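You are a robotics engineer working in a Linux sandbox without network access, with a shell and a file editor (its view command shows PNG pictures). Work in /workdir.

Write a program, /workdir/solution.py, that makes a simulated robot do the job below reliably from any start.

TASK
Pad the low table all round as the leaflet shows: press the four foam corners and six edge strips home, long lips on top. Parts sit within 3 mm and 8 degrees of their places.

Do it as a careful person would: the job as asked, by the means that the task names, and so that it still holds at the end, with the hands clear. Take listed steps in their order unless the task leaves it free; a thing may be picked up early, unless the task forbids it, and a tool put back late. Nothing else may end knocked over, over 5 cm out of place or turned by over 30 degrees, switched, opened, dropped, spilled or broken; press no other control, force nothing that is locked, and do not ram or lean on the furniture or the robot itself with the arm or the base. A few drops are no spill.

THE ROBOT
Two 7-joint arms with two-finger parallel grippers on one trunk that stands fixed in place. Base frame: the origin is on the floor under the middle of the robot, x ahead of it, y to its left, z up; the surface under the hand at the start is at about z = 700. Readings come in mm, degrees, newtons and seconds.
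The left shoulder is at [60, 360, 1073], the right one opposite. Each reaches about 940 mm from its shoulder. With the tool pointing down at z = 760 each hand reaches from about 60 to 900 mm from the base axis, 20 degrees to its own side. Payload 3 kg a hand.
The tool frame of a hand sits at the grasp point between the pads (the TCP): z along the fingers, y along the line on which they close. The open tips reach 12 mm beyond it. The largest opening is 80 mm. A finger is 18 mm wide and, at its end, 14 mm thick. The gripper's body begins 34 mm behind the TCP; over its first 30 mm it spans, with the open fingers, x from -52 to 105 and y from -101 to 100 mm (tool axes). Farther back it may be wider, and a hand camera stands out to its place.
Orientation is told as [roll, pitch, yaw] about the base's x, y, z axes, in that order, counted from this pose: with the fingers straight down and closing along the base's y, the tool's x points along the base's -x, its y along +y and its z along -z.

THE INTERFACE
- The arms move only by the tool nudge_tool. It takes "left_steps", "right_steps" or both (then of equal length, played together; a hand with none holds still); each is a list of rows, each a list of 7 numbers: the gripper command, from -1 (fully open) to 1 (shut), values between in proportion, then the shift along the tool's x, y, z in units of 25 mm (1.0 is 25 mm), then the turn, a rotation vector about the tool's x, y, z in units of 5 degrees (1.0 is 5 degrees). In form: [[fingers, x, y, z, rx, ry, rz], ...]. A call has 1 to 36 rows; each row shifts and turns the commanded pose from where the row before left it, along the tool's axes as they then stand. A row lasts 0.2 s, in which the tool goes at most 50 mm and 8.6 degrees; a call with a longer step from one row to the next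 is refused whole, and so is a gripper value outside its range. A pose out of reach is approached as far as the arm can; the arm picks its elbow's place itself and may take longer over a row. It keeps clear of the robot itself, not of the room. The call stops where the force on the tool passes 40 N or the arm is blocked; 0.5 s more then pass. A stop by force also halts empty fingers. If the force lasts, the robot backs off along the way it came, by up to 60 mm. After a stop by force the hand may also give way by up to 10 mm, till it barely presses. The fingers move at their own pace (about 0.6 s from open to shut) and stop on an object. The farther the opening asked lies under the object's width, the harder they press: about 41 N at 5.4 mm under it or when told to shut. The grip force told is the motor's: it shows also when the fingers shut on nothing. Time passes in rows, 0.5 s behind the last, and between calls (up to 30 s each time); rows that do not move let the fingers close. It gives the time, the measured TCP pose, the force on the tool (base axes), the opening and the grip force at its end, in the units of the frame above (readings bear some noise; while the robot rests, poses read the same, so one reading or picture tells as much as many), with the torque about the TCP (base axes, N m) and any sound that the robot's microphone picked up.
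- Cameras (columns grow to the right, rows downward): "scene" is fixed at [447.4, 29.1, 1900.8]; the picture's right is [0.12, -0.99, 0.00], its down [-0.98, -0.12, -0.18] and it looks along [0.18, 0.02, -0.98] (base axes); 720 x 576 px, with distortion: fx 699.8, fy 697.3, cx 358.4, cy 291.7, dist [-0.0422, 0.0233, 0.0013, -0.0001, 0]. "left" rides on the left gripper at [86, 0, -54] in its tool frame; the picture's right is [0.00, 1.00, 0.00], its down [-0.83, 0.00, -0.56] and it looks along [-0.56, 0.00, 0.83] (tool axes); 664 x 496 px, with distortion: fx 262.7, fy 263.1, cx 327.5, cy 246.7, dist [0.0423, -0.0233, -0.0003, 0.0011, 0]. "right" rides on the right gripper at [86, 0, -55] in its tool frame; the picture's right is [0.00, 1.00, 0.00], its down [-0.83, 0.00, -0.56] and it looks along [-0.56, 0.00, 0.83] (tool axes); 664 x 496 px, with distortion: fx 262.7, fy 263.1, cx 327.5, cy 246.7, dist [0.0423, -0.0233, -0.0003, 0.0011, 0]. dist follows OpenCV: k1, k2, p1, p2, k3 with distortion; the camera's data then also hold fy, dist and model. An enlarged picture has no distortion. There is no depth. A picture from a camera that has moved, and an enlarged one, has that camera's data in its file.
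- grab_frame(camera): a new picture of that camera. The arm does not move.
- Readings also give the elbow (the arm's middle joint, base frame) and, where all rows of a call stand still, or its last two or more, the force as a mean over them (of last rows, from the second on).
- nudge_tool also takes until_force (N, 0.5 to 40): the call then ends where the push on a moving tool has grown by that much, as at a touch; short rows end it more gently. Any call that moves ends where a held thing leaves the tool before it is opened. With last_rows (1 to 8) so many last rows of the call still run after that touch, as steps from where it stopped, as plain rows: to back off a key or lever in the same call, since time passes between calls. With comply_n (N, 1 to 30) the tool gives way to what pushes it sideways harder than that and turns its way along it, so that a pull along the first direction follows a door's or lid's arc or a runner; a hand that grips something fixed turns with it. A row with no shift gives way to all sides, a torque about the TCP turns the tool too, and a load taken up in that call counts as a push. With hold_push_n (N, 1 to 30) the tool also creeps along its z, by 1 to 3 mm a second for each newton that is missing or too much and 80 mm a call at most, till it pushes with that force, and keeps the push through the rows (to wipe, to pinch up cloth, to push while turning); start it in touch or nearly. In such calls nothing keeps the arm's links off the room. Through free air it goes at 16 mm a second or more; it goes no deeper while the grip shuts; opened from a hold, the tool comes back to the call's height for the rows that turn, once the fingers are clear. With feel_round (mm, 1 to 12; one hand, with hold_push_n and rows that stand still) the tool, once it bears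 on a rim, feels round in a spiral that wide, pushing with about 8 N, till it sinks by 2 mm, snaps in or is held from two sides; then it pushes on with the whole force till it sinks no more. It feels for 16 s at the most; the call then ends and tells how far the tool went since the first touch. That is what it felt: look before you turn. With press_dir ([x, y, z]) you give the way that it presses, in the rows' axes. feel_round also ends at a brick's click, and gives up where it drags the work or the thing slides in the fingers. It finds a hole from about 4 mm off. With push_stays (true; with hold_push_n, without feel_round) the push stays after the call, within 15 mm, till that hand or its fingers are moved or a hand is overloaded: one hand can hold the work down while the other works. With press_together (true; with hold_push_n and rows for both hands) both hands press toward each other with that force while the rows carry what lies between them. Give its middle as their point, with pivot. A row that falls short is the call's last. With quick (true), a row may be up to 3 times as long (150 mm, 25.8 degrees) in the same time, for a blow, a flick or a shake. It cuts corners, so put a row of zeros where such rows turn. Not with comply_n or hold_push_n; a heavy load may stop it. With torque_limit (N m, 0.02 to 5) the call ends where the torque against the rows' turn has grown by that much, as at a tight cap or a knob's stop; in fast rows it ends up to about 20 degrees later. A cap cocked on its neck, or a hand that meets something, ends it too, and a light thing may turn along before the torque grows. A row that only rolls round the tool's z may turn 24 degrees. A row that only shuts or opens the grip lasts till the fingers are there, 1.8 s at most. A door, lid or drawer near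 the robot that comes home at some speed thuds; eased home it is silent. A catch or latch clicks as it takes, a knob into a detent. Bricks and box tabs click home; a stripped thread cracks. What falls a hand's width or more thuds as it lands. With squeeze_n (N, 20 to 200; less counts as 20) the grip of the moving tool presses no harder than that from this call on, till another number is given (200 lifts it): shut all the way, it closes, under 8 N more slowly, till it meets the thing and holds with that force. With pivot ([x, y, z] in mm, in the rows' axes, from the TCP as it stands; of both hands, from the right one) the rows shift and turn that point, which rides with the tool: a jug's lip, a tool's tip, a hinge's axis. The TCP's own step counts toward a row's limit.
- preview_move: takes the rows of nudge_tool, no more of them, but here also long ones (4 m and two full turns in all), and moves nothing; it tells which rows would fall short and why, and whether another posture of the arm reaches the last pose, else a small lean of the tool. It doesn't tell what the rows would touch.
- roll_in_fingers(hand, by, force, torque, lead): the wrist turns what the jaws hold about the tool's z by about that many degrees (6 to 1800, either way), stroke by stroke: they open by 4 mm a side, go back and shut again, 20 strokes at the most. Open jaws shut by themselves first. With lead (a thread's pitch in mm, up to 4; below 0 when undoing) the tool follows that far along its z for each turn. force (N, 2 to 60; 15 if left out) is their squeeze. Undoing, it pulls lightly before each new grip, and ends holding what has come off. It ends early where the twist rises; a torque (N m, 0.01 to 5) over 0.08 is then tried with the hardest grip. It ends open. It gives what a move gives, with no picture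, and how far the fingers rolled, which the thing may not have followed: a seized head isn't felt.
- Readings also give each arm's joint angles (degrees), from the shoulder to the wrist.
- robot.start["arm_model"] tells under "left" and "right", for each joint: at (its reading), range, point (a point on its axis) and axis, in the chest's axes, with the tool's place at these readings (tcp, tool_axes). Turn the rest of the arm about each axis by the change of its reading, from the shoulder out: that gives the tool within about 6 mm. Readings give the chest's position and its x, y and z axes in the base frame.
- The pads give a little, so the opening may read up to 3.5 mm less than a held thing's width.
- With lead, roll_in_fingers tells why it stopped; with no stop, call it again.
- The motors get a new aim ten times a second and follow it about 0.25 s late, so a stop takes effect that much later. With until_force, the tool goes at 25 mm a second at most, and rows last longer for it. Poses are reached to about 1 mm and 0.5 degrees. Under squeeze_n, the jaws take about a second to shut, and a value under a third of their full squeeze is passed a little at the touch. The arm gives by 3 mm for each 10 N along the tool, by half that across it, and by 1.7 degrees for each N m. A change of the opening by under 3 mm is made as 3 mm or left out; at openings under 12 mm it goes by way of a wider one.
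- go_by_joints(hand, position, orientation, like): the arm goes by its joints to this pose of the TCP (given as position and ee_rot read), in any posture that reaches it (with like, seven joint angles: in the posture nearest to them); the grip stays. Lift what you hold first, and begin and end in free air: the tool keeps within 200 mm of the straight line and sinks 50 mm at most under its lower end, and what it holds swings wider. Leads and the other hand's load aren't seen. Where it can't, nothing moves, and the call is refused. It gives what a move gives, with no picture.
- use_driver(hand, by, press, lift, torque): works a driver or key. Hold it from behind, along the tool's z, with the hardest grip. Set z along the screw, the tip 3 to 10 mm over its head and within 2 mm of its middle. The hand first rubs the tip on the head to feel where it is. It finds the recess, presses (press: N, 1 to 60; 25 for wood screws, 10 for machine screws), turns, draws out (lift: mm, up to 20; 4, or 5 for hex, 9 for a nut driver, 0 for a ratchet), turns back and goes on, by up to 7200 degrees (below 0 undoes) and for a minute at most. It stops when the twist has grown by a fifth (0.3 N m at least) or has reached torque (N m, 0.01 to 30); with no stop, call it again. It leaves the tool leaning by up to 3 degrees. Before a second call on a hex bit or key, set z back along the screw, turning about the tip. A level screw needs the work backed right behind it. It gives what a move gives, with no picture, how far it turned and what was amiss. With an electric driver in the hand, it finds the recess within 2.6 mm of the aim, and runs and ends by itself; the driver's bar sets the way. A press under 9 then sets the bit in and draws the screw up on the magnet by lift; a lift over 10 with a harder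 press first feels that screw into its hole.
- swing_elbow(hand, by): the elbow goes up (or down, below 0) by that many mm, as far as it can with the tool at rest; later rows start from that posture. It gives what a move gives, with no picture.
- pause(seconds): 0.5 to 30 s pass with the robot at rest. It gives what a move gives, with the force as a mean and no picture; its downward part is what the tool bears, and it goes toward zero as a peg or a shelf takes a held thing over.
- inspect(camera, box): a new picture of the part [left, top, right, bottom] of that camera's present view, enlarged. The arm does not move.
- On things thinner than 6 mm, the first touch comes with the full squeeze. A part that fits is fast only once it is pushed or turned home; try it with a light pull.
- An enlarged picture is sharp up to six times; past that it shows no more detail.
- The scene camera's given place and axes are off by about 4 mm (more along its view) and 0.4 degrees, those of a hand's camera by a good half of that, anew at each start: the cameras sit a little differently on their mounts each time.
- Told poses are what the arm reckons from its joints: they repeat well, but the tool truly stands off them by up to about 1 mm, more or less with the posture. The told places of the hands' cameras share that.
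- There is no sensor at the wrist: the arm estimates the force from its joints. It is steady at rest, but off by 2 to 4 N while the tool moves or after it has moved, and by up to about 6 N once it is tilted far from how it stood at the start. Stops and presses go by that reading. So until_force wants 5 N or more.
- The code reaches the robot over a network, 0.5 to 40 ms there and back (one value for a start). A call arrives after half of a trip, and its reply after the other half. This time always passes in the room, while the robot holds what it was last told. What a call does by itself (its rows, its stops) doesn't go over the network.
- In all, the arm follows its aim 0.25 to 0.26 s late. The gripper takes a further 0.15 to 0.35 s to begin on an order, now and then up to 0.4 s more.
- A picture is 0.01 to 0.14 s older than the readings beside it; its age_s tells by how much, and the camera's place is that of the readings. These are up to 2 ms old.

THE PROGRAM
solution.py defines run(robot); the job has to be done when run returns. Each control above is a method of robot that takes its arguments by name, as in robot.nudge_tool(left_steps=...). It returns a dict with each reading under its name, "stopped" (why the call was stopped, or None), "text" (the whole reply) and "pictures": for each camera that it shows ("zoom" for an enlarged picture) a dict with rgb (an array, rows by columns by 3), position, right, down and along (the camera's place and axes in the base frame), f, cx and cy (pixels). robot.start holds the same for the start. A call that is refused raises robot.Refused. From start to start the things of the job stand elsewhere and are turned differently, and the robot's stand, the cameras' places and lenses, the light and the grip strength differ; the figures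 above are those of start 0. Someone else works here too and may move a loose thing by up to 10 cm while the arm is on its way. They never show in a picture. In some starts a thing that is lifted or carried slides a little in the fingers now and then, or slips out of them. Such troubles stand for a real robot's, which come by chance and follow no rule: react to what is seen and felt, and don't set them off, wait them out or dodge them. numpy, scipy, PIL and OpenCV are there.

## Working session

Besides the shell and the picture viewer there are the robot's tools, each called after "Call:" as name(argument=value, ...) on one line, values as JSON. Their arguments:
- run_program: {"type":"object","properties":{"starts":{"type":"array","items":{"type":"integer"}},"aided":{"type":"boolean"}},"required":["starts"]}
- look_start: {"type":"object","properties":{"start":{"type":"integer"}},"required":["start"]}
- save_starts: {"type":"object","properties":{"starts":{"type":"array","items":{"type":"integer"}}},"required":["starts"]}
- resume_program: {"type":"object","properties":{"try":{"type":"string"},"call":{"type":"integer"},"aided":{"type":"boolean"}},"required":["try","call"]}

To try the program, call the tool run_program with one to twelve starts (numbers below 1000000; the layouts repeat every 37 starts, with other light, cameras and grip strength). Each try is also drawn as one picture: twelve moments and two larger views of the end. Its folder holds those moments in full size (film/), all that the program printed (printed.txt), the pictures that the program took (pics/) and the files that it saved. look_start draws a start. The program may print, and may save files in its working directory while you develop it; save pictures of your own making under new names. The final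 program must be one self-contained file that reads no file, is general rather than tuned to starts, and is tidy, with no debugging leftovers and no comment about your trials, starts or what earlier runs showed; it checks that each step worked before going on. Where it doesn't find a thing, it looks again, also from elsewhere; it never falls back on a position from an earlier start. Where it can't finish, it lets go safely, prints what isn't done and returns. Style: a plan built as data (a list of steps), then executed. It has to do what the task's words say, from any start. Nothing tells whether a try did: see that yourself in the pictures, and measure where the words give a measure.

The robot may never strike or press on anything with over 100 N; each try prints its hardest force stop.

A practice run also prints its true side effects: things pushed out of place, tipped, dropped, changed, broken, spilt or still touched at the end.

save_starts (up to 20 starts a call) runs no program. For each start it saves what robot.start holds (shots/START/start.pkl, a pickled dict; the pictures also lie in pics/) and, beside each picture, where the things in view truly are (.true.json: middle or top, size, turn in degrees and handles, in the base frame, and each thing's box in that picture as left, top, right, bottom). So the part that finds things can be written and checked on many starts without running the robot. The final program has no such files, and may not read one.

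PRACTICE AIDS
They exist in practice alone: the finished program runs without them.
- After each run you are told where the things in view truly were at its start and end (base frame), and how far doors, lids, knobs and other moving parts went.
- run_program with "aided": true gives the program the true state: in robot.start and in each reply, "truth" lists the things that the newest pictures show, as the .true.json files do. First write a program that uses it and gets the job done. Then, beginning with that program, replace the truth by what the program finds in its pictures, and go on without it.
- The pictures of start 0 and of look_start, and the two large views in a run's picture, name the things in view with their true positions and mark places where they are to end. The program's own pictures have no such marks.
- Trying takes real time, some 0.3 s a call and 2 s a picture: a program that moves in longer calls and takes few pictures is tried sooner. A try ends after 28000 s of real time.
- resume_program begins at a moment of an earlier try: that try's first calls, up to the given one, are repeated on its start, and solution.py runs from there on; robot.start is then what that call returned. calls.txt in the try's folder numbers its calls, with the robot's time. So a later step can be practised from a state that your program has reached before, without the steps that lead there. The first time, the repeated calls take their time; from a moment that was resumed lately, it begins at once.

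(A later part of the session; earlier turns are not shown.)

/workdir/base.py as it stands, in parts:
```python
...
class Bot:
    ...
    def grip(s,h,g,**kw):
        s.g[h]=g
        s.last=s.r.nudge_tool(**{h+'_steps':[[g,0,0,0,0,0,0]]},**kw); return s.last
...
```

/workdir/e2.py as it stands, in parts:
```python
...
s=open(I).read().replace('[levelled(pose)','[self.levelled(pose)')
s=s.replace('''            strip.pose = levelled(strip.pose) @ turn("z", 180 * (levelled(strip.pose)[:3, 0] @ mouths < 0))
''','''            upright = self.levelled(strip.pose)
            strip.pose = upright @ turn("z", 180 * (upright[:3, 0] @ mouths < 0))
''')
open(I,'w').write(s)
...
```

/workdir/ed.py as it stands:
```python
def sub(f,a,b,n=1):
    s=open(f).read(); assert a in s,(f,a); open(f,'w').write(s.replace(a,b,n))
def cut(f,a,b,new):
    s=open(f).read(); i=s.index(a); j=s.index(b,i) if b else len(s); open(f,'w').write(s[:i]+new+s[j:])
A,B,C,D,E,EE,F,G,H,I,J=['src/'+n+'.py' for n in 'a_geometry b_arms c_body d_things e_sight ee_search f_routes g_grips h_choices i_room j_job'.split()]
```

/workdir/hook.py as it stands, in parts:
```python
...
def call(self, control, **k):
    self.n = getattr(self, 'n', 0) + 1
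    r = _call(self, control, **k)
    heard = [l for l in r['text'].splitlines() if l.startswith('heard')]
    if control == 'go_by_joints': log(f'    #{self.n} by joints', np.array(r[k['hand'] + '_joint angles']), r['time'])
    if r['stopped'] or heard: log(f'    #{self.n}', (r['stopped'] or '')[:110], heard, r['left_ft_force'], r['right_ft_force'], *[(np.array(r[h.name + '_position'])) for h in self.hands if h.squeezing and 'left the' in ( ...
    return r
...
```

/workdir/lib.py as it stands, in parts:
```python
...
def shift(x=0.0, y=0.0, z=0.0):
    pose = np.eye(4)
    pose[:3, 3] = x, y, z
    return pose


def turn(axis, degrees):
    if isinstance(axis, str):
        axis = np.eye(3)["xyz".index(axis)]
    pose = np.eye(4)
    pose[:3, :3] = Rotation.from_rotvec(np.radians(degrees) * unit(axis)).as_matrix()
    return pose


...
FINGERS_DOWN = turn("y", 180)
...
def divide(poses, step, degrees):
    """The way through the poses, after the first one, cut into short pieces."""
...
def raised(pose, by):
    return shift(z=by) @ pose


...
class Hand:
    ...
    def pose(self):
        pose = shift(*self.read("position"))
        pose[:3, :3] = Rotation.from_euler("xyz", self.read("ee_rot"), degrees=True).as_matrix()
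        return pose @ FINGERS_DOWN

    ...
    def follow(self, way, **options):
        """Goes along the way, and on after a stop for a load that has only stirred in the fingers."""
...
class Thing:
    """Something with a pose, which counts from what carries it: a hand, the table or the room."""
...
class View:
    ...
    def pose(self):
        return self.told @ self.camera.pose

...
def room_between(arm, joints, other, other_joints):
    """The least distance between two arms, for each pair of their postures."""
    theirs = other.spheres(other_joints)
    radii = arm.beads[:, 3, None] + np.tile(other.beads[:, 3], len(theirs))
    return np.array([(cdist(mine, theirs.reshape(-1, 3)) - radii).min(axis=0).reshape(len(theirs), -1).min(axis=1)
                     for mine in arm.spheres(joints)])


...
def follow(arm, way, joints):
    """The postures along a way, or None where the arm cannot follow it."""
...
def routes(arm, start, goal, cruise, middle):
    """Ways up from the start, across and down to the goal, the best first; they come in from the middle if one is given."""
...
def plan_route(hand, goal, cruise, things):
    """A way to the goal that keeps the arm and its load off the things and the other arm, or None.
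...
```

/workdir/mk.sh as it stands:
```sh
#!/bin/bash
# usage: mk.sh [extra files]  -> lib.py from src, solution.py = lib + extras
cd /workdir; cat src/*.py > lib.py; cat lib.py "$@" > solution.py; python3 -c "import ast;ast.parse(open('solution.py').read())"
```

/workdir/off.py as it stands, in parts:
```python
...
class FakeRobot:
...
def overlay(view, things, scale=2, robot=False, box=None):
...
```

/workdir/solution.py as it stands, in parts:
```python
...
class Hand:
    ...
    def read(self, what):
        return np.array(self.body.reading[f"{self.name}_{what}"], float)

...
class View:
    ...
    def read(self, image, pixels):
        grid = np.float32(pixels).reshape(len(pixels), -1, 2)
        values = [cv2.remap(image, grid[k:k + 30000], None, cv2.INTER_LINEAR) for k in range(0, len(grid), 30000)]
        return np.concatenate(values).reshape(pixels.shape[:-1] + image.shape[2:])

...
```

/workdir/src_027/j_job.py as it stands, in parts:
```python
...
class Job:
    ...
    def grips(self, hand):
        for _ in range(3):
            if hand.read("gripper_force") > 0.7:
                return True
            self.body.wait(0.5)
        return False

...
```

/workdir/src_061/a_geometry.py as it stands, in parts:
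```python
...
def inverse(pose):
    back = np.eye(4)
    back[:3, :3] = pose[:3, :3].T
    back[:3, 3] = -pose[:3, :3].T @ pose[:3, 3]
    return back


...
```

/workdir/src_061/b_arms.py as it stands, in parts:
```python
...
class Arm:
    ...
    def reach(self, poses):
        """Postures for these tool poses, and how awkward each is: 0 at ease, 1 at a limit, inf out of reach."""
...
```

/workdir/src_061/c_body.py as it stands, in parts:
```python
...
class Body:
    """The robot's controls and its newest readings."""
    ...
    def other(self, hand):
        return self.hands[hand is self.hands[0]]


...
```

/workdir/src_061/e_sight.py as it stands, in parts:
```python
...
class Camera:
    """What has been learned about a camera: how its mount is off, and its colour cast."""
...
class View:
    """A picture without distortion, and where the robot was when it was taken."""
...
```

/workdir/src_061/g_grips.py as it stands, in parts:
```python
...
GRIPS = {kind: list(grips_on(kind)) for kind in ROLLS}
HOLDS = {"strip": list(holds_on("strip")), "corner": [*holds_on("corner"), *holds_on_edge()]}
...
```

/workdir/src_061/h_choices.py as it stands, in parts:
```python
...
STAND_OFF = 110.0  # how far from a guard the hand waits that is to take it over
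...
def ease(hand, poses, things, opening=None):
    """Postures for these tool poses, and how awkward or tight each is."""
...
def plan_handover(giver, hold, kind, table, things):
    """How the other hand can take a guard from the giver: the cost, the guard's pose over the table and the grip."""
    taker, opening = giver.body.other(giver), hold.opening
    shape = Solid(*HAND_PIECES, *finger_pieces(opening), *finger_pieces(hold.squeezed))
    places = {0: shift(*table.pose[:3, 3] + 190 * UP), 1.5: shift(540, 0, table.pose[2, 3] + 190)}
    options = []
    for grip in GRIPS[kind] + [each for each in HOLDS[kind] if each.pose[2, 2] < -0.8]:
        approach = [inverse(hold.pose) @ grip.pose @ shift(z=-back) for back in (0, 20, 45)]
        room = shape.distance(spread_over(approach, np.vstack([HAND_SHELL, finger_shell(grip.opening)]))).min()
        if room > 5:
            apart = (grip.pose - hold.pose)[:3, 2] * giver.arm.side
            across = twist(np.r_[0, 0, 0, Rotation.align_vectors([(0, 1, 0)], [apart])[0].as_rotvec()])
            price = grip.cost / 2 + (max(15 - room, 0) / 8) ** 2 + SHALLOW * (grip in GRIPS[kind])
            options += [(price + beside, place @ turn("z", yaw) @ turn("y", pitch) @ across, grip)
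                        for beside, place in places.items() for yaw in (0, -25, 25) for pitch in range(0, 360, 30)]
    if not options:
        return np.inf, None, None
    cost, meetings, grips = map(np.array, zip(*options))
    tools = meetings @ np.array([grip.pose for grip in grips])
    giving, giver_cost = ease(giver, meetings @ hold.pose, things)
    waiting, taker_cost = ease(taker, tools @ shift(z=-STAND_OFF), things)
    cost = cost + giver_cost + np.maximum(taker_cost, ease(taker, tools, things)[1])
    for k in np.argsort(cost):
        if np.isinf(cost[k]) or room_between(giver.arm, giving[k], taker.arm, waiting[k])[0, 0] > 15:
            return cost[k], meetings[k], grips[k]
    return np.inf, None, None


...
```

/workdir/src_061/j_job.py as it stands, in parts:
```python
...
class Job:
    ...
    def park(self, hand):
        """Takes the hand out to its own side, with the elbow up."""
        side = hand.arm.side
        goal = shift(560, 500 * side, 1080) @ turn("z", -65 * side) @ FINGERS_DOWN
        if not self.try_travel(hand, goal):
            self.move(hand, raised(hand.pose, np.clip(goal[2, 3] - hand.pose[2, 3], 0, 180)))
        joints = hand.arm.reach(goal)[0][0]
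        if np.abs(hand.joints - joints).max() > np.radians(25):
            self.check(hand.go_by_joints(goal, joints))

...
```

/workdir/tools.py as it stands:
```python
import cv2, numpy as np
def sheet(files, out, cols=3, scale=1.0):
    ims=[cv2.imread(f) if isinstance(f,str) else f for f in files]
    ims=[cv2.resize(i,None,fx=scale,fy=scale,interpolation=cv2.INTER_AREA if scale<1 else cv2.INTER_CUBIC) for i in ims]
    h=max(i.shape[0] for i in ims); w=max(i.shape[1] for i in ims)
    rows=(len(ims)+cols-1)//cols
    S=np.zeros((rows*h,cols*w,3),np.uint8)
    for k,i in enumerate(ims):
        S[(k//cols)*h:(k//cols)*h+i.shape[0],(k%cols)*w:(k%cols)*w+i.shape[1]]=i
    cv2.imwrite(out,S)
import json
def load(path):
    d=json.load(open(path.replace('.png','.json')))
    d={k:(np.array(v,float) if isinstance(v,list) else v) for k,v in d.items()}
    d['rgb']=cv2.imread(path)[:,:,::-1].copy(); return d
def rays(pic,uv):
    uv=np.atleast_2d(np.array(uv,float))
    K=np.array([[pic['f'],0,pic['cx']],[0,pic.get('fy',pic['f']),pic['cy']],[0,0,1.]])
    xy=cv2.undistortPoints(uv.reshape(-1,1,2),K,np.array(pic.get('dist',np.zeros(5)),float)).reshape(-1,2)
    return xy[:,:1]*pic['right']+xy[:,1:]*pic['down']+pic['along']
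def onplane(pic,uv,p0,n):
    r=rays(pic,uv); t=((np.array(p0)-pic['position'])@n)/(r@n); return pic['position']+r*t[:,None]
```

View /workdir/runs/061_start542/film/10_1475s.png

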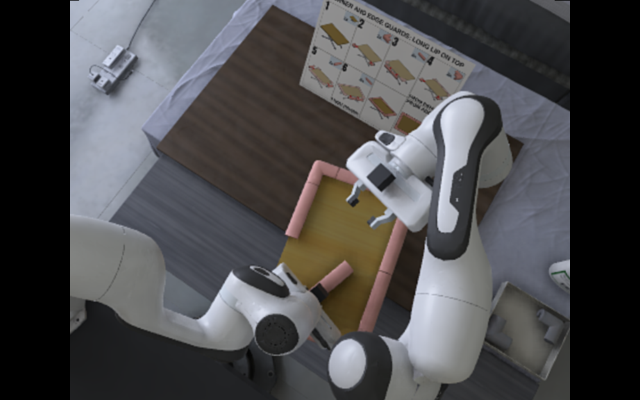

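```bash
cd /workdir; cat > t91.py <<'EOF'
from off import *
np.set_printoptions(precision=2, suppress=True, linewidth=220)
run = 'runs/061_start542'
looks = [int(l.split()[0]) for l in open(run + '/calls.txt') if 'grab_frame' in l]
F = sorted([f for f in glob.glob(run + '/pics/*.png') if not f.split('/')[-1].startswith('000')], key=lambda f: int(f.split('/')[-1].split('_')[0]))
F = dict(zip(looks, F)); print(len(looks), len(F))
start = pickle.load(open('shots/439/start.pkl','rb'))
b = Body(FakeRobot(start)); H = {h.name: h for h in b.hands}
mount = {n: inverse(h.pose) @ View(start['pictures'][n], Camera(), b.hands, h).told for n, h in H.items()}
ims = []
for n in (937, 951, 953, 955, 982, 996):
    name = F[n].split('_')[-1][:-4]; v = View(load(F[n]), Camera(), b.hands, H[name]); tool = v.told @ inverse(mount[name])
    j, c = H[name].arm.reach(tool); print(n, name, tool[:3, 3], 'z', tool[:3, 2], 'x', tool[:3, 0], np.degrees(j[0]).round(), c)
    ims.append(overlay(v, [], 1))
sheet(ims, 'o1.png', cols=3, scale=0.7)
EOF
python3 t91.py; grep -c go_by_joints runs/061_*/calls.txt | tr '\n' ' '
```

```text
179 179
937 right [ 537.93 -237.41  903.12] z [ 0.04  0.01 -1.  ] x [ 0.45 -0.89  0.01] [  14.    6.   -0.  140.   -0.   31. -102.] [0.]
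951 right [ 546.66 -203.1   994.62] z [-0.98  0.14 -0.14] x [ 0.11 -0.21 -0.97] [   8.   52.    0.   64.   27.  142. -145.] [0.12]
953 left [ 586.41  -76.08 1102.59] z [-0.48 -0.87 -0.13] x [-0.23 -0.02  0.97] [22. 30.  0. 91. 80. 92. 47.] [0.]
955 left [ 557.29 -128.59 1095.47] z [-0.48 -0.87 -0.13] x [-0.24 -0.01  0.97] [28. 30.  0. 93. 83. 87. 46.] [0.]
982 left [ 417.59 -195.2   923.35] z [ 0.28 -0.07 -0.96] x [-0.91  0.3  -0.29] [ 59.  25.  -0. 111. -21.  34.  57.] [0.]
996 left [ 654.48  350.6  1138.02] z [-0.4   0.   -0.92] x [-0.92 -0.    0.4 ] [  1.  25.  -0.  72.   0. 107.   1.] [0.03]
runs/061_start521/calls.txt:10 runs/061_start524/calls.txt:2 runs/061_start527/calls.txt:2 runs/061_start530/calls.txt:2 runs/061_start533/calls.txt:2 runs/061_start536/calls.txt:1 runs/061_start539/calls.txt:0 runs/061_start542/calls.txt:4 runs/061_start545/calls.txt:2 runs/061_start548/calls.txt:6 runs/061_start551/calls.txt:3 runs/061_start554/calls.txt:2 
```

View /workdir/o1.png

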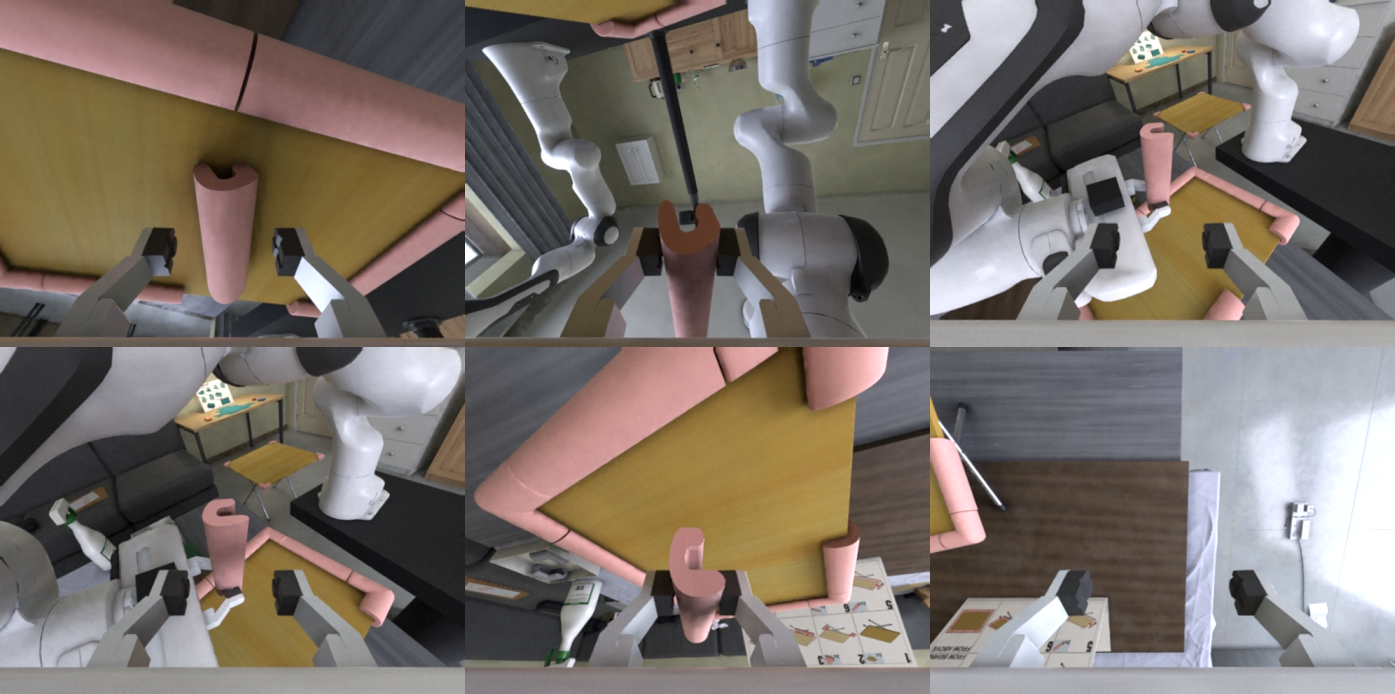

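```bash
cd /workdir; cat > t92.py <<'EOF'
from off import *
import lib
np.set_printoptions(precision=0, suppress=True, linewidth=220)
run = 'runs/061_start542'
looks = [int(l.split()[0]) for l in open(run + '/calls.txt') if 'grab_frame' in l]
F = dict(zip(looks, sorted([f for f in glob.glob(run + '/pics/*.png') if not f.split('/')[-1].startswith('000')], key=lambda f: int(f.split('/')[-1].split('_')[0]))))
start = pickle.load(open('shots/439/start.pkl','rb'))
b = Body(FakeRobot(start)); H = {h.name: h for h in b.hands}; L, R = b.hands
mount = {n: inverse(h.pose) @ View(start['pictures'][n], Camera(), b.hands, h).told for n, h in H.items()}
def tool(n):
    name = F[n].split('_')[-1][:-4]; return View(load(F[n]), Camera(), b.hands, H[name]).told @ inverse(mount[name])
def put(h, pose, j=None):
    j = h.arm.reach(pose)[0][0] if j is None else j
    b.reading = dict(b.reading); b.reading[h.name + '_position'] = pose[:3, 3]; b.reading[h.name + '_joint angles'] = np.degrees(j)
    b.reading[h.name + '_ee_rot'] = Rotation.from_matrix((pose @ inverse(FINGERS_DOWN))[:3, :3]).as_euler('xyz', degrees=True)
table = Thing('table', shift(555, -207, 855) @ turn('z', -10)); things = [table, Thing('legs', shift(), table)]
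put(L, tool(955) @ shift(z=50)); put(R, tool(951))
way = divide([R.pose, R.pose @ shift(z=-110)], 10, 8); J = follow(R.arm, way, R.joints); print('back', np.degrees(J[-1]), room_between(R.arm, J, L.arm, L.joints)[:, 0])
put(R, way[-1], J[-1]); goal = shift(560, -500, 1080) @ turn('z', 65) @ FINGERS_DOWN
print('route', plan_route(R, goal, 950, things) is not None)
for w in routes(R.arm, R.pose, goal, 950, None):
    J = follow(R.arm, [R.pose] + w, R.joints); print(None if J is None else room_between(R.arm, J, L.arm, L.joints)[:, 0].min(), end=' ')
way = divide([R.pose, raised(R.pose, 1080 - R.pose[2, 3])], 10, 8); J = follow(R.arm, way, R.joints)
print('\nraise', None if J is None else room_between(R.arm, J, L.arm, L.joints)[:, 0])
if J is not None: put(R, way[-1], J[-1])
J = np.linspace(R.joints, R.arm.reach(goal)[0][0], 20); print(np.degrees(J[[0, -1]]), room_between(R.arm, J, L.arm, L.joints)[:, 0])
EOF
python3 t92.py
```

```text
Traceback (most recent call last):
  File "/workdir/t92.py", line 18, in <module>
    way = divide([R.pose, R.pose @ shift(z=-110)], 10, 8); J = follow(R.arm, way, R.joints); print('back', np.degrees(J[-1]), room_between(R.arm, J, L.arm, L.joints)[:, 0])
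                                                                                                                      ~^^^^
TypeError: 'NoneType' object is not subscriptable
```

```bash
cd /workdir; cat > p4.py <<'EOF'
from ed import *
cut(H, '''    tools = meetings @ np.array([grip.pose for grip in grips])
    giving''', '''    return np.inf, None, None


def best_hold''', '''    giving, taking = meetings @ hold.pose, meetings @ np.array([grip.pose for grip in grips])
    cost = cost + 2 * np.maximum(-giving[:, 0, 2] - taking[:, 0, 2], 0)  # arms that reach round each other get entangled
    postures = []
    for hand, tools in ((giver, giving), (taker, taking)):
        there, away = ease(hand, tools, things), ease(hand, tools @ shift(z=-STAND_OFF), things)
        cost = cost + np.maximum(there[1], away[1])
        postures.append(np.stack([there[0], away[0]], axis=1))
    for k in np.argsort(cost):
        room = room_between(giver.arm, postures[0][k], taker.arm, postures[1][k])
        if np.isinf(cost[k]) or min(room[0, 1], room[1, 0]) > 15:
            return cost[k], meetings[k], grips[k]
''')
sub(J, '''        """Takes the hand out to its own side, with the elbow up."""''', '''        """Takes the hand out to its own side, with the elbow up, unless the other arm is in the way."""''')
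sub(J, '''        joints = hand.arm.reach(goal)[0][0]
        if np.abs(hand.joints - joints).max() > np.radians(25):
''', '''        joints, other = hand.arm.reach(goal)[0][0], self.body.other(hand)
        room = room_between(hand.arm, np.linspace(hand.joints, joints, 20), other.arm, other.joints)[:, 0]
        if np.abs(hand.joints - joints).max() > np.radians(25) and room.min() > min(40, room[0] - 4):
''')
EOF
python3 p4.py; ./mk.sh; cat > t93.py <<'EOF'
import sys, time, importlib, pickle, numpy as np
M = importlib.import_module(sys.argv[1]); globals().update({k: v for k, v in vars(M).items() if not k.startswith('__')})
np.set_printoptions(precision=1, suppress=True, linewidth=220)
class FakeRobot:
    def __init__(s, start): s.start = start
b = Body(FakeRobot(pickle.load(open('shots/439/start.pkl','rb'))))
def put(h, pose, j=None):
    j = h.arm.reach(pose)[0][0] if j is None else j
    b.reading = dict(b.reading); b.reading[h.name + '_position'] = pose[:3, 3]; b.reading[h.name + '_joint angles'] = np.degrees(j)
    b.reading[h.name + '_ee_rot'] = Rotation.from_matrix((pose @ inverse(FINGERS_DOWN))[:3, :3]).as_euler('xyz', degrees=True)
rng = np.random.default_rng(1); n = 0; out = []
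while n < 40:
    kind = ('strip', 'strip', 'corner')[n % 3]; hold = HOLDS[kind][rng.integers(len(HOLDS[kind]))]; giver = b.hands[rng.integers(2)]; taker = b.other(giver)
    table = Thing('table', shift(rng.uniform(500, 620), rng.uniform(-220, 260), 852) @ turn('z', rng.uniform(-20, 20)))
    if hold.pose[2, 2] < -0.5 or hold.cost > 1.2: continue
    n += 1; things = [table, Thing('legs', shift(), table), Thing('leaflet', shift(900, 50, 715))]
    t0 = time.time(); c, m, g = plan_handover(giver, hold, kind, table, things); t0 = time.time() - t0
    if not np.isfinite(c): print(n, kind, 'none'); continue
    park = lambda h: shift(560, 500 * h.arm.side, 1080) @ turn('z', -65 * h.arm.side) @ FINGERS_DOWN
    giver.asked, taker.asked = hold.opening, g.opening
    put(taker, m @ g.pose); put(giver, m @ hold.pose); way = divide([giver.pose, giver.pose @ shift(z=-110)], 10, 8); J = follow(giver.arm, way, giver.joints)
    res = 'STUCK'
    if J is not None:
        put(giver, way[-1], J[-1]); res = 'route' if plan_route(giver, park(giver), 950, things + [Thing(kind, inverse(g.pose), taker, g)]) is not None else None
        if not res:
            room = room_between(giver.arm, np.linspace(giver.joints, giver.arm.reach(park(giver))[0][0], 20), taker.arm, taker.joints)[:, 0]; res = f'JOINTS {room[0]:.0f} {room.min():.0f}'
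    print(n, kind, giver.name, f'{c:.1f}', 'over' if abs(m[1, 3]) > 1e-6 else 'beside', 'shallow' * (g in GRIPS[kind]), (m @ hold.pose)[:3, 2], (m @ g.pose)[:3, 2], res, f'{t0:.1f}s')
EOF
(python3 t93.py final_061 > o1.txt &  python3 t93.py lib > o2.txt; wait); paste -d'|' <(awk '{printf "%-95s\n",$0}' o1.txt) <(cut -d' ' -f4- o2.txt)
```

```text
1 strip right 0.1 over  [-0.2  0.8 -0.6] [-0.2 -0.8 -0.6] route 2.2s                           |0.3 over  [ 0.3  0.6 -0.7] [-0.3 -0.7 -0.7] route 3.1s
2 strip left 0.0 over  [-0.3 -0.8 -0.5] [-0.3  0.8 -0.5] route 5.6s                            |0.1 over  [ 0.3 -0.7 -0.6] [-0.3  0.7 -0.6] route 7.2s
3 corner right 0.1 over  [-0.2  1.  -0.2] [-0.2 -1.  -0.2] route 2.7s                          |0.1 over  [ 0.   1.  -0.3] [ 0.  -1.  -0.3] route 3.6s
4 strip right 0.3 over  [ 0.   0.7 -0.7] [ 0.  -0.7 -0.7] route 0.4s                           |0.3 over  [ 0.   0.7 -0.7] [ 0.  -0.7 -0.7] route 0.4s
5 strip left 0.0 over  [-0.1 -1.  -0.2] [-0.1  1.  -0.2] route 5.4s                            |0.0 over  [ 0.2 -1.  -0.2] [ 0.2  1.  -0.2] route 7.1s
6 corner right 0.0 over  [-0.2  1.   0.1] [-0.2 -1.   0.1] route 2.7s                          |0.0 over  [ 0.   1.  -0.2] [ 0.  -1.  -0.2] route 3.6s
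7 strip right 0.0 over  [ 0.1  1.  -0.1] [ 0.1 -1.  -0.1] route 5.2s                           |0.0 over  [ 0.   1.  -0.2] [ 0.  -1.  -0.2] route 6.8s
8 strip right 0.3 over  [ 0.   0.7 -0.7] [ 0.  -0.7 -0.7] route 0.4s                           |0.3 over  [ 0.   0.7 -0.7] [ 0.  -0.7 -0.7] route 0.4s
9 corner right 0.0 over  [-0.   1.   0.1] [-0.  -1.   0.1] route 2.8s                          |0.0 over  [0.  1.  0.1] [ 0.  -1.   0.1] route 3.4s
10 strip right 0.0 over  [-0.2  1.  -0. ] [-0.2 -1.  -0. ] route 5.1s                          |0.0 over  [ 0.   1.  -0.2] [ 0.  -1.  -0.2] route 6.5s
11 strip left 0.2 over  [-0.1 -0.9 -0.4] [-0.8  0.5 -0.4] route 2.7s                           |0.2 over  [ 0.4 -0.6 -0.6] [-0.2  0.7 -0.6] route 3.6s
12 corner right 0.2 over  [-0.3  1.   0. ] [-0.3 -1.   0. ] route 3.0s                         |0.2 over  [0.  1.  0.3] [ 0.  -1.   0.3] route 4.0s
13 strip right 0.7 over  [-0.8  0.6  0.1] [-0.1 -1.   0.1] route 1.2s                          |0.8 over  [-0.3  0.8 -0.6] [ 0.4 -0.7 -0.6] route 1.6s
14 strip left 0.0 over  [ 0.4 -0.9 -0.3] [-0.4  0.9 -0.3] route 6.2s                           |0.0 over  [ 0.1 -1.  -0.2] [ 0.1  1.  -0.2] route 8.6s
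15 corner left 0.0 over  [ 0.1 -1.   0.2] [0.1 1.  0.2] route 2.6s                             |0.0 over  [ 0.1 -1.   0.2] [0.1 1.  0.2] route 3.9s
16 strip left 0.1 over  [-0.7 -0.7 -0.3] [-0.7  0.7 -0.3] route 1.6s                           |0.2 over  [ 0.8 -0.4 -0.4] [ 0.2  0.9 -0.4] route 2.4s
17 strip right 0.1 over  [-0.4  0.9 -0. ] [-0.4 -0.9 -0. ] route 5.9s                          |0.1 over  [0.2 0.9 0.4] [ 0.2 -0.9  0.4] route 8.1s
18 corner right 0.3 over  [ 0.5  0.7 -0.5] [-0.2 -0.8 -0.5] route 0.7s                         |0.3 over  [ 0.2  0.8 -0.5] [ 0.2 -0.8 -0.5] route 0.9s
19 strip right 0.0 over  [ 0.   0.9 -0.4] [-0.7 -0.6 -0.4] route 5.6s                          |0.1 over  [ 0.4  0.7 -0.6] [-0.3 -0.8 -0.6] route 7.1s
20 strip left 0.0 over  [-0.2 -0.9 -0.5] [-0.2  0.9 -0.5] route 4.7s                           |0.3 over  [ 0.4 -0.7 -0.6] [-0.3  0.7 -0.6] route 5.9s
21 corner none                                                                                 |
22 strip left 0.0 over  [ 0.5 -0.9  0.1] [-0.4  0.9  0.1] route 6.6s                           |0.0 over  [ 0.1 -1.  -0.1] [ 0.1  1.  -0.1] route 8.3s
23 strip right 0.0 over  [0.1 1.  0.2] [ 0.1 -1.   0.2] route 5.4s                             |0.0 over  [0.1 1.  0.2] [ 0.1 -1.   0.2] route 7.2s
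24 corner left 0.1 over  [ 0.3 -0.9 -0.2] [-0.6  0.8 -0.2] route 2.8s                          |0.1 over  [ 0.  -1.  -0.3] [ 0.   1.  -0.3] route 3.8s
25 strip right 0.3 over  [ 0.   0.7 -0.7] [ 0.  -0.7 -0.7] route 0.4s                          |0.3 over  [ 0.   0.7 -0.7] [ 0.  -0.7 -0.7] route 0.4s
26 strip left 1.1 over  [-0.8 -0.5  0.2] [-0.1  1.   0.2] route 0.7s                           |1.1 over  [ 0.1 -0.8 -0.6] [ 0.1  0.8 -0.6] route 0.8s
27 corner none                                                                                 |
28 strip right 0.3 over  [-0.   0.7 -0.7] [-0.  -0.7 -0.7] route 0.5s                          |0.3 over  [-0.   0.7 -0.7] [-0.  -0.7 -0.7] route 0.6s
29 strip right 0.0 over  [ 0.1  0.8 -0.6] [-0.5 -0.6 -0.6] route 3.9s                          |0.2 over  [ 0.3  0.6 -0.7] [-0.3 -0.6 -0.7] route 5.0s
30 corner none                                                                                 |
31 strip right 0.7 over  [-0.3  0.9 -0.3] [-0.3 -0.9 -0.3] route 2.6s                          |0.7 over  [ 0.   0.9 -0.5] [ 0.  -0.9 -0.5] route 3.5s
32 strip left 0.1 over  [ 0.2 -0.6 -0.8] [-0.3  0.5 -0.8] route 0.9s                           |0.1 over  [ 0.6 -0.4 -0.7] [ 0.1  0.7 -0.7] route 1.2s
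33 corner right 0.3 over  [-0.8  0.5 -0.3] [-0.1 -0.9 -0.3] STUCK 0.7s                         |0.9 over  [ 0.2  0.7 -0.6] [-0.4 -0.6 -0.6] route 0.9s
34 strip left 0.2 over  [ 0.5 -0.5 -0.6] [-0.1  0.8 -0.6] route 1.1s                           |0.2 over  [ 0.3 -0.7 -0.6] [ 0.3  0.7 -0.6] route 1.2s
35 strip left 0.0 over  [ 0.1 -1.   0. ] [0.1 1.  0. ] route 6.1s                              |0.0 over  [ 0.1 -1.   0. ] [0.1 1.  0. ] route 7.8s
36 corner none                                                                                 |
37 strip right 0.9 over  [-0.4  0.4 -0.8] [ 0.  -0.6 -0.8] route 0.4s                          |1.1 over  [ 0.1  0.8 -0.6] [ 0.7 -0.4 -0.6] route 0.5s
38 strip left 0.0 over  [-0.2 -1.   0.2] [-0.2  1.   0.2] route 5.0s                           |0.0 over  [ 0.2 -1.  -0.2] [ 0.2  1.  -0.2] route 7.0s
39 corner left 0.0 over  [-0.1 -1.  -0.1] [-0.1  1.  -0.1] route 2.8s                          |0.0 over  [-0.  -1.   0.2] [-0.   1.   0.2] route 3.5s
40 strip left 0.7 over  [-0.7 -0.7 -0.3] [-0.7  0.7 -0.3] route 0.8s                           |1.2 over  [ 0.2 -0.6 -0.7] [-0.3  0.6 -0.7] route 0.9s
```

```bash
cd /workdir; ./mk.sh; python3 - <<'EOF'
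import ast, re
s = open('solution.py').read(); t = ast.parse(s)
names = {n.name for n in ast.walk(t) if isinstance(n, (ast.FunctionDef, ast.ClassDef))} | {x.id for n in t.body if isinstance(n, ast.Assign) for x in ast.walk(n) if isinstance(x, ast.Name) and isinstance(x.ctx, ast.Store)}
print('unused:', [n for n in names if len(re.findall(r'\b' + n + r'\b', s)) < 2])
print('long lines:', sum(len(l) > 130 for l in s.splitlines()))
EOF
grep -n -i "truth\|pickle\|open(\|trial\|earlier run\|debug" solution.py; diff final_061.py solution.py; cp -r src src_062; cp solution.py final_062.py
```

```text
unused: ['run']
long lines: 0
1254,1257c1254,1260
<     tools = meetings @ np.array([grip.pose for grip in grips])
<     giving, giver_cost = ease(giver, meetings @ hold.pose, things)
<     waiting, taker_cost = ease(taker, tools @ shift(z=-STAND_OFF), things)
<     cost = cost + giver_cost + np.maximum(taker_cost, ease(taker, tools, things)[1])
---
>     giving, taking = meetings @ hold.pose, meetings @ np.array([grip.pose for grip in grips])
>     cost = cost + 2 * np.maximum(-giving[:, 0, 2] - taking[:, 0, 2], 0)  # arms that reach round each other get entangled
>     postures = []
>     for hand, tools in ((giver, giving), (taker, taking)):
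>         there, away = ease(hand, tools, things), ease(hand, tools @ shift(z=-STAND_OFF), things)
>         cost = cost + np.maximum(there[1], away[1])
>         postures.append(np.stack([there[0], away[0]], axis=1))
1259c1262,1263
<         if np.isinf(cost[k]) or room_between(giver.arm, giving[k], taker.arm, waiting[k])[0, 0] > 15:
---
>         room = room_between(giver.arm, postures[0][k], taker.arm, postures[1][k])
>         if np.isinf(cost[k]) or min(room[0, 1], room[1, 0]) > 15:
1623c1627
<         """Takes the hand out to its own side, with the elbow up."""
---
>         """Takes the hand out to its own side, with the elbow up, unless the other arm is in the way."""
1628,1629c1632,1634
<         joints = hand.arm.reach(goal)[0][0]
<         if np.abs(hand.joints - joints).max() > np.radians(25):
---
>         joints, other = hand.arm.reach(goal)[0][0], self.body.other(hand)
>         room = room_between(hand.arm, np.linspace(hand.joints, joints, 20), other.arm, other.joints)[:, 0]
>         if np.abs(hand.joints - joints).max() > np.radians(25) and room.min() > min(40, room[0] - 4):
```

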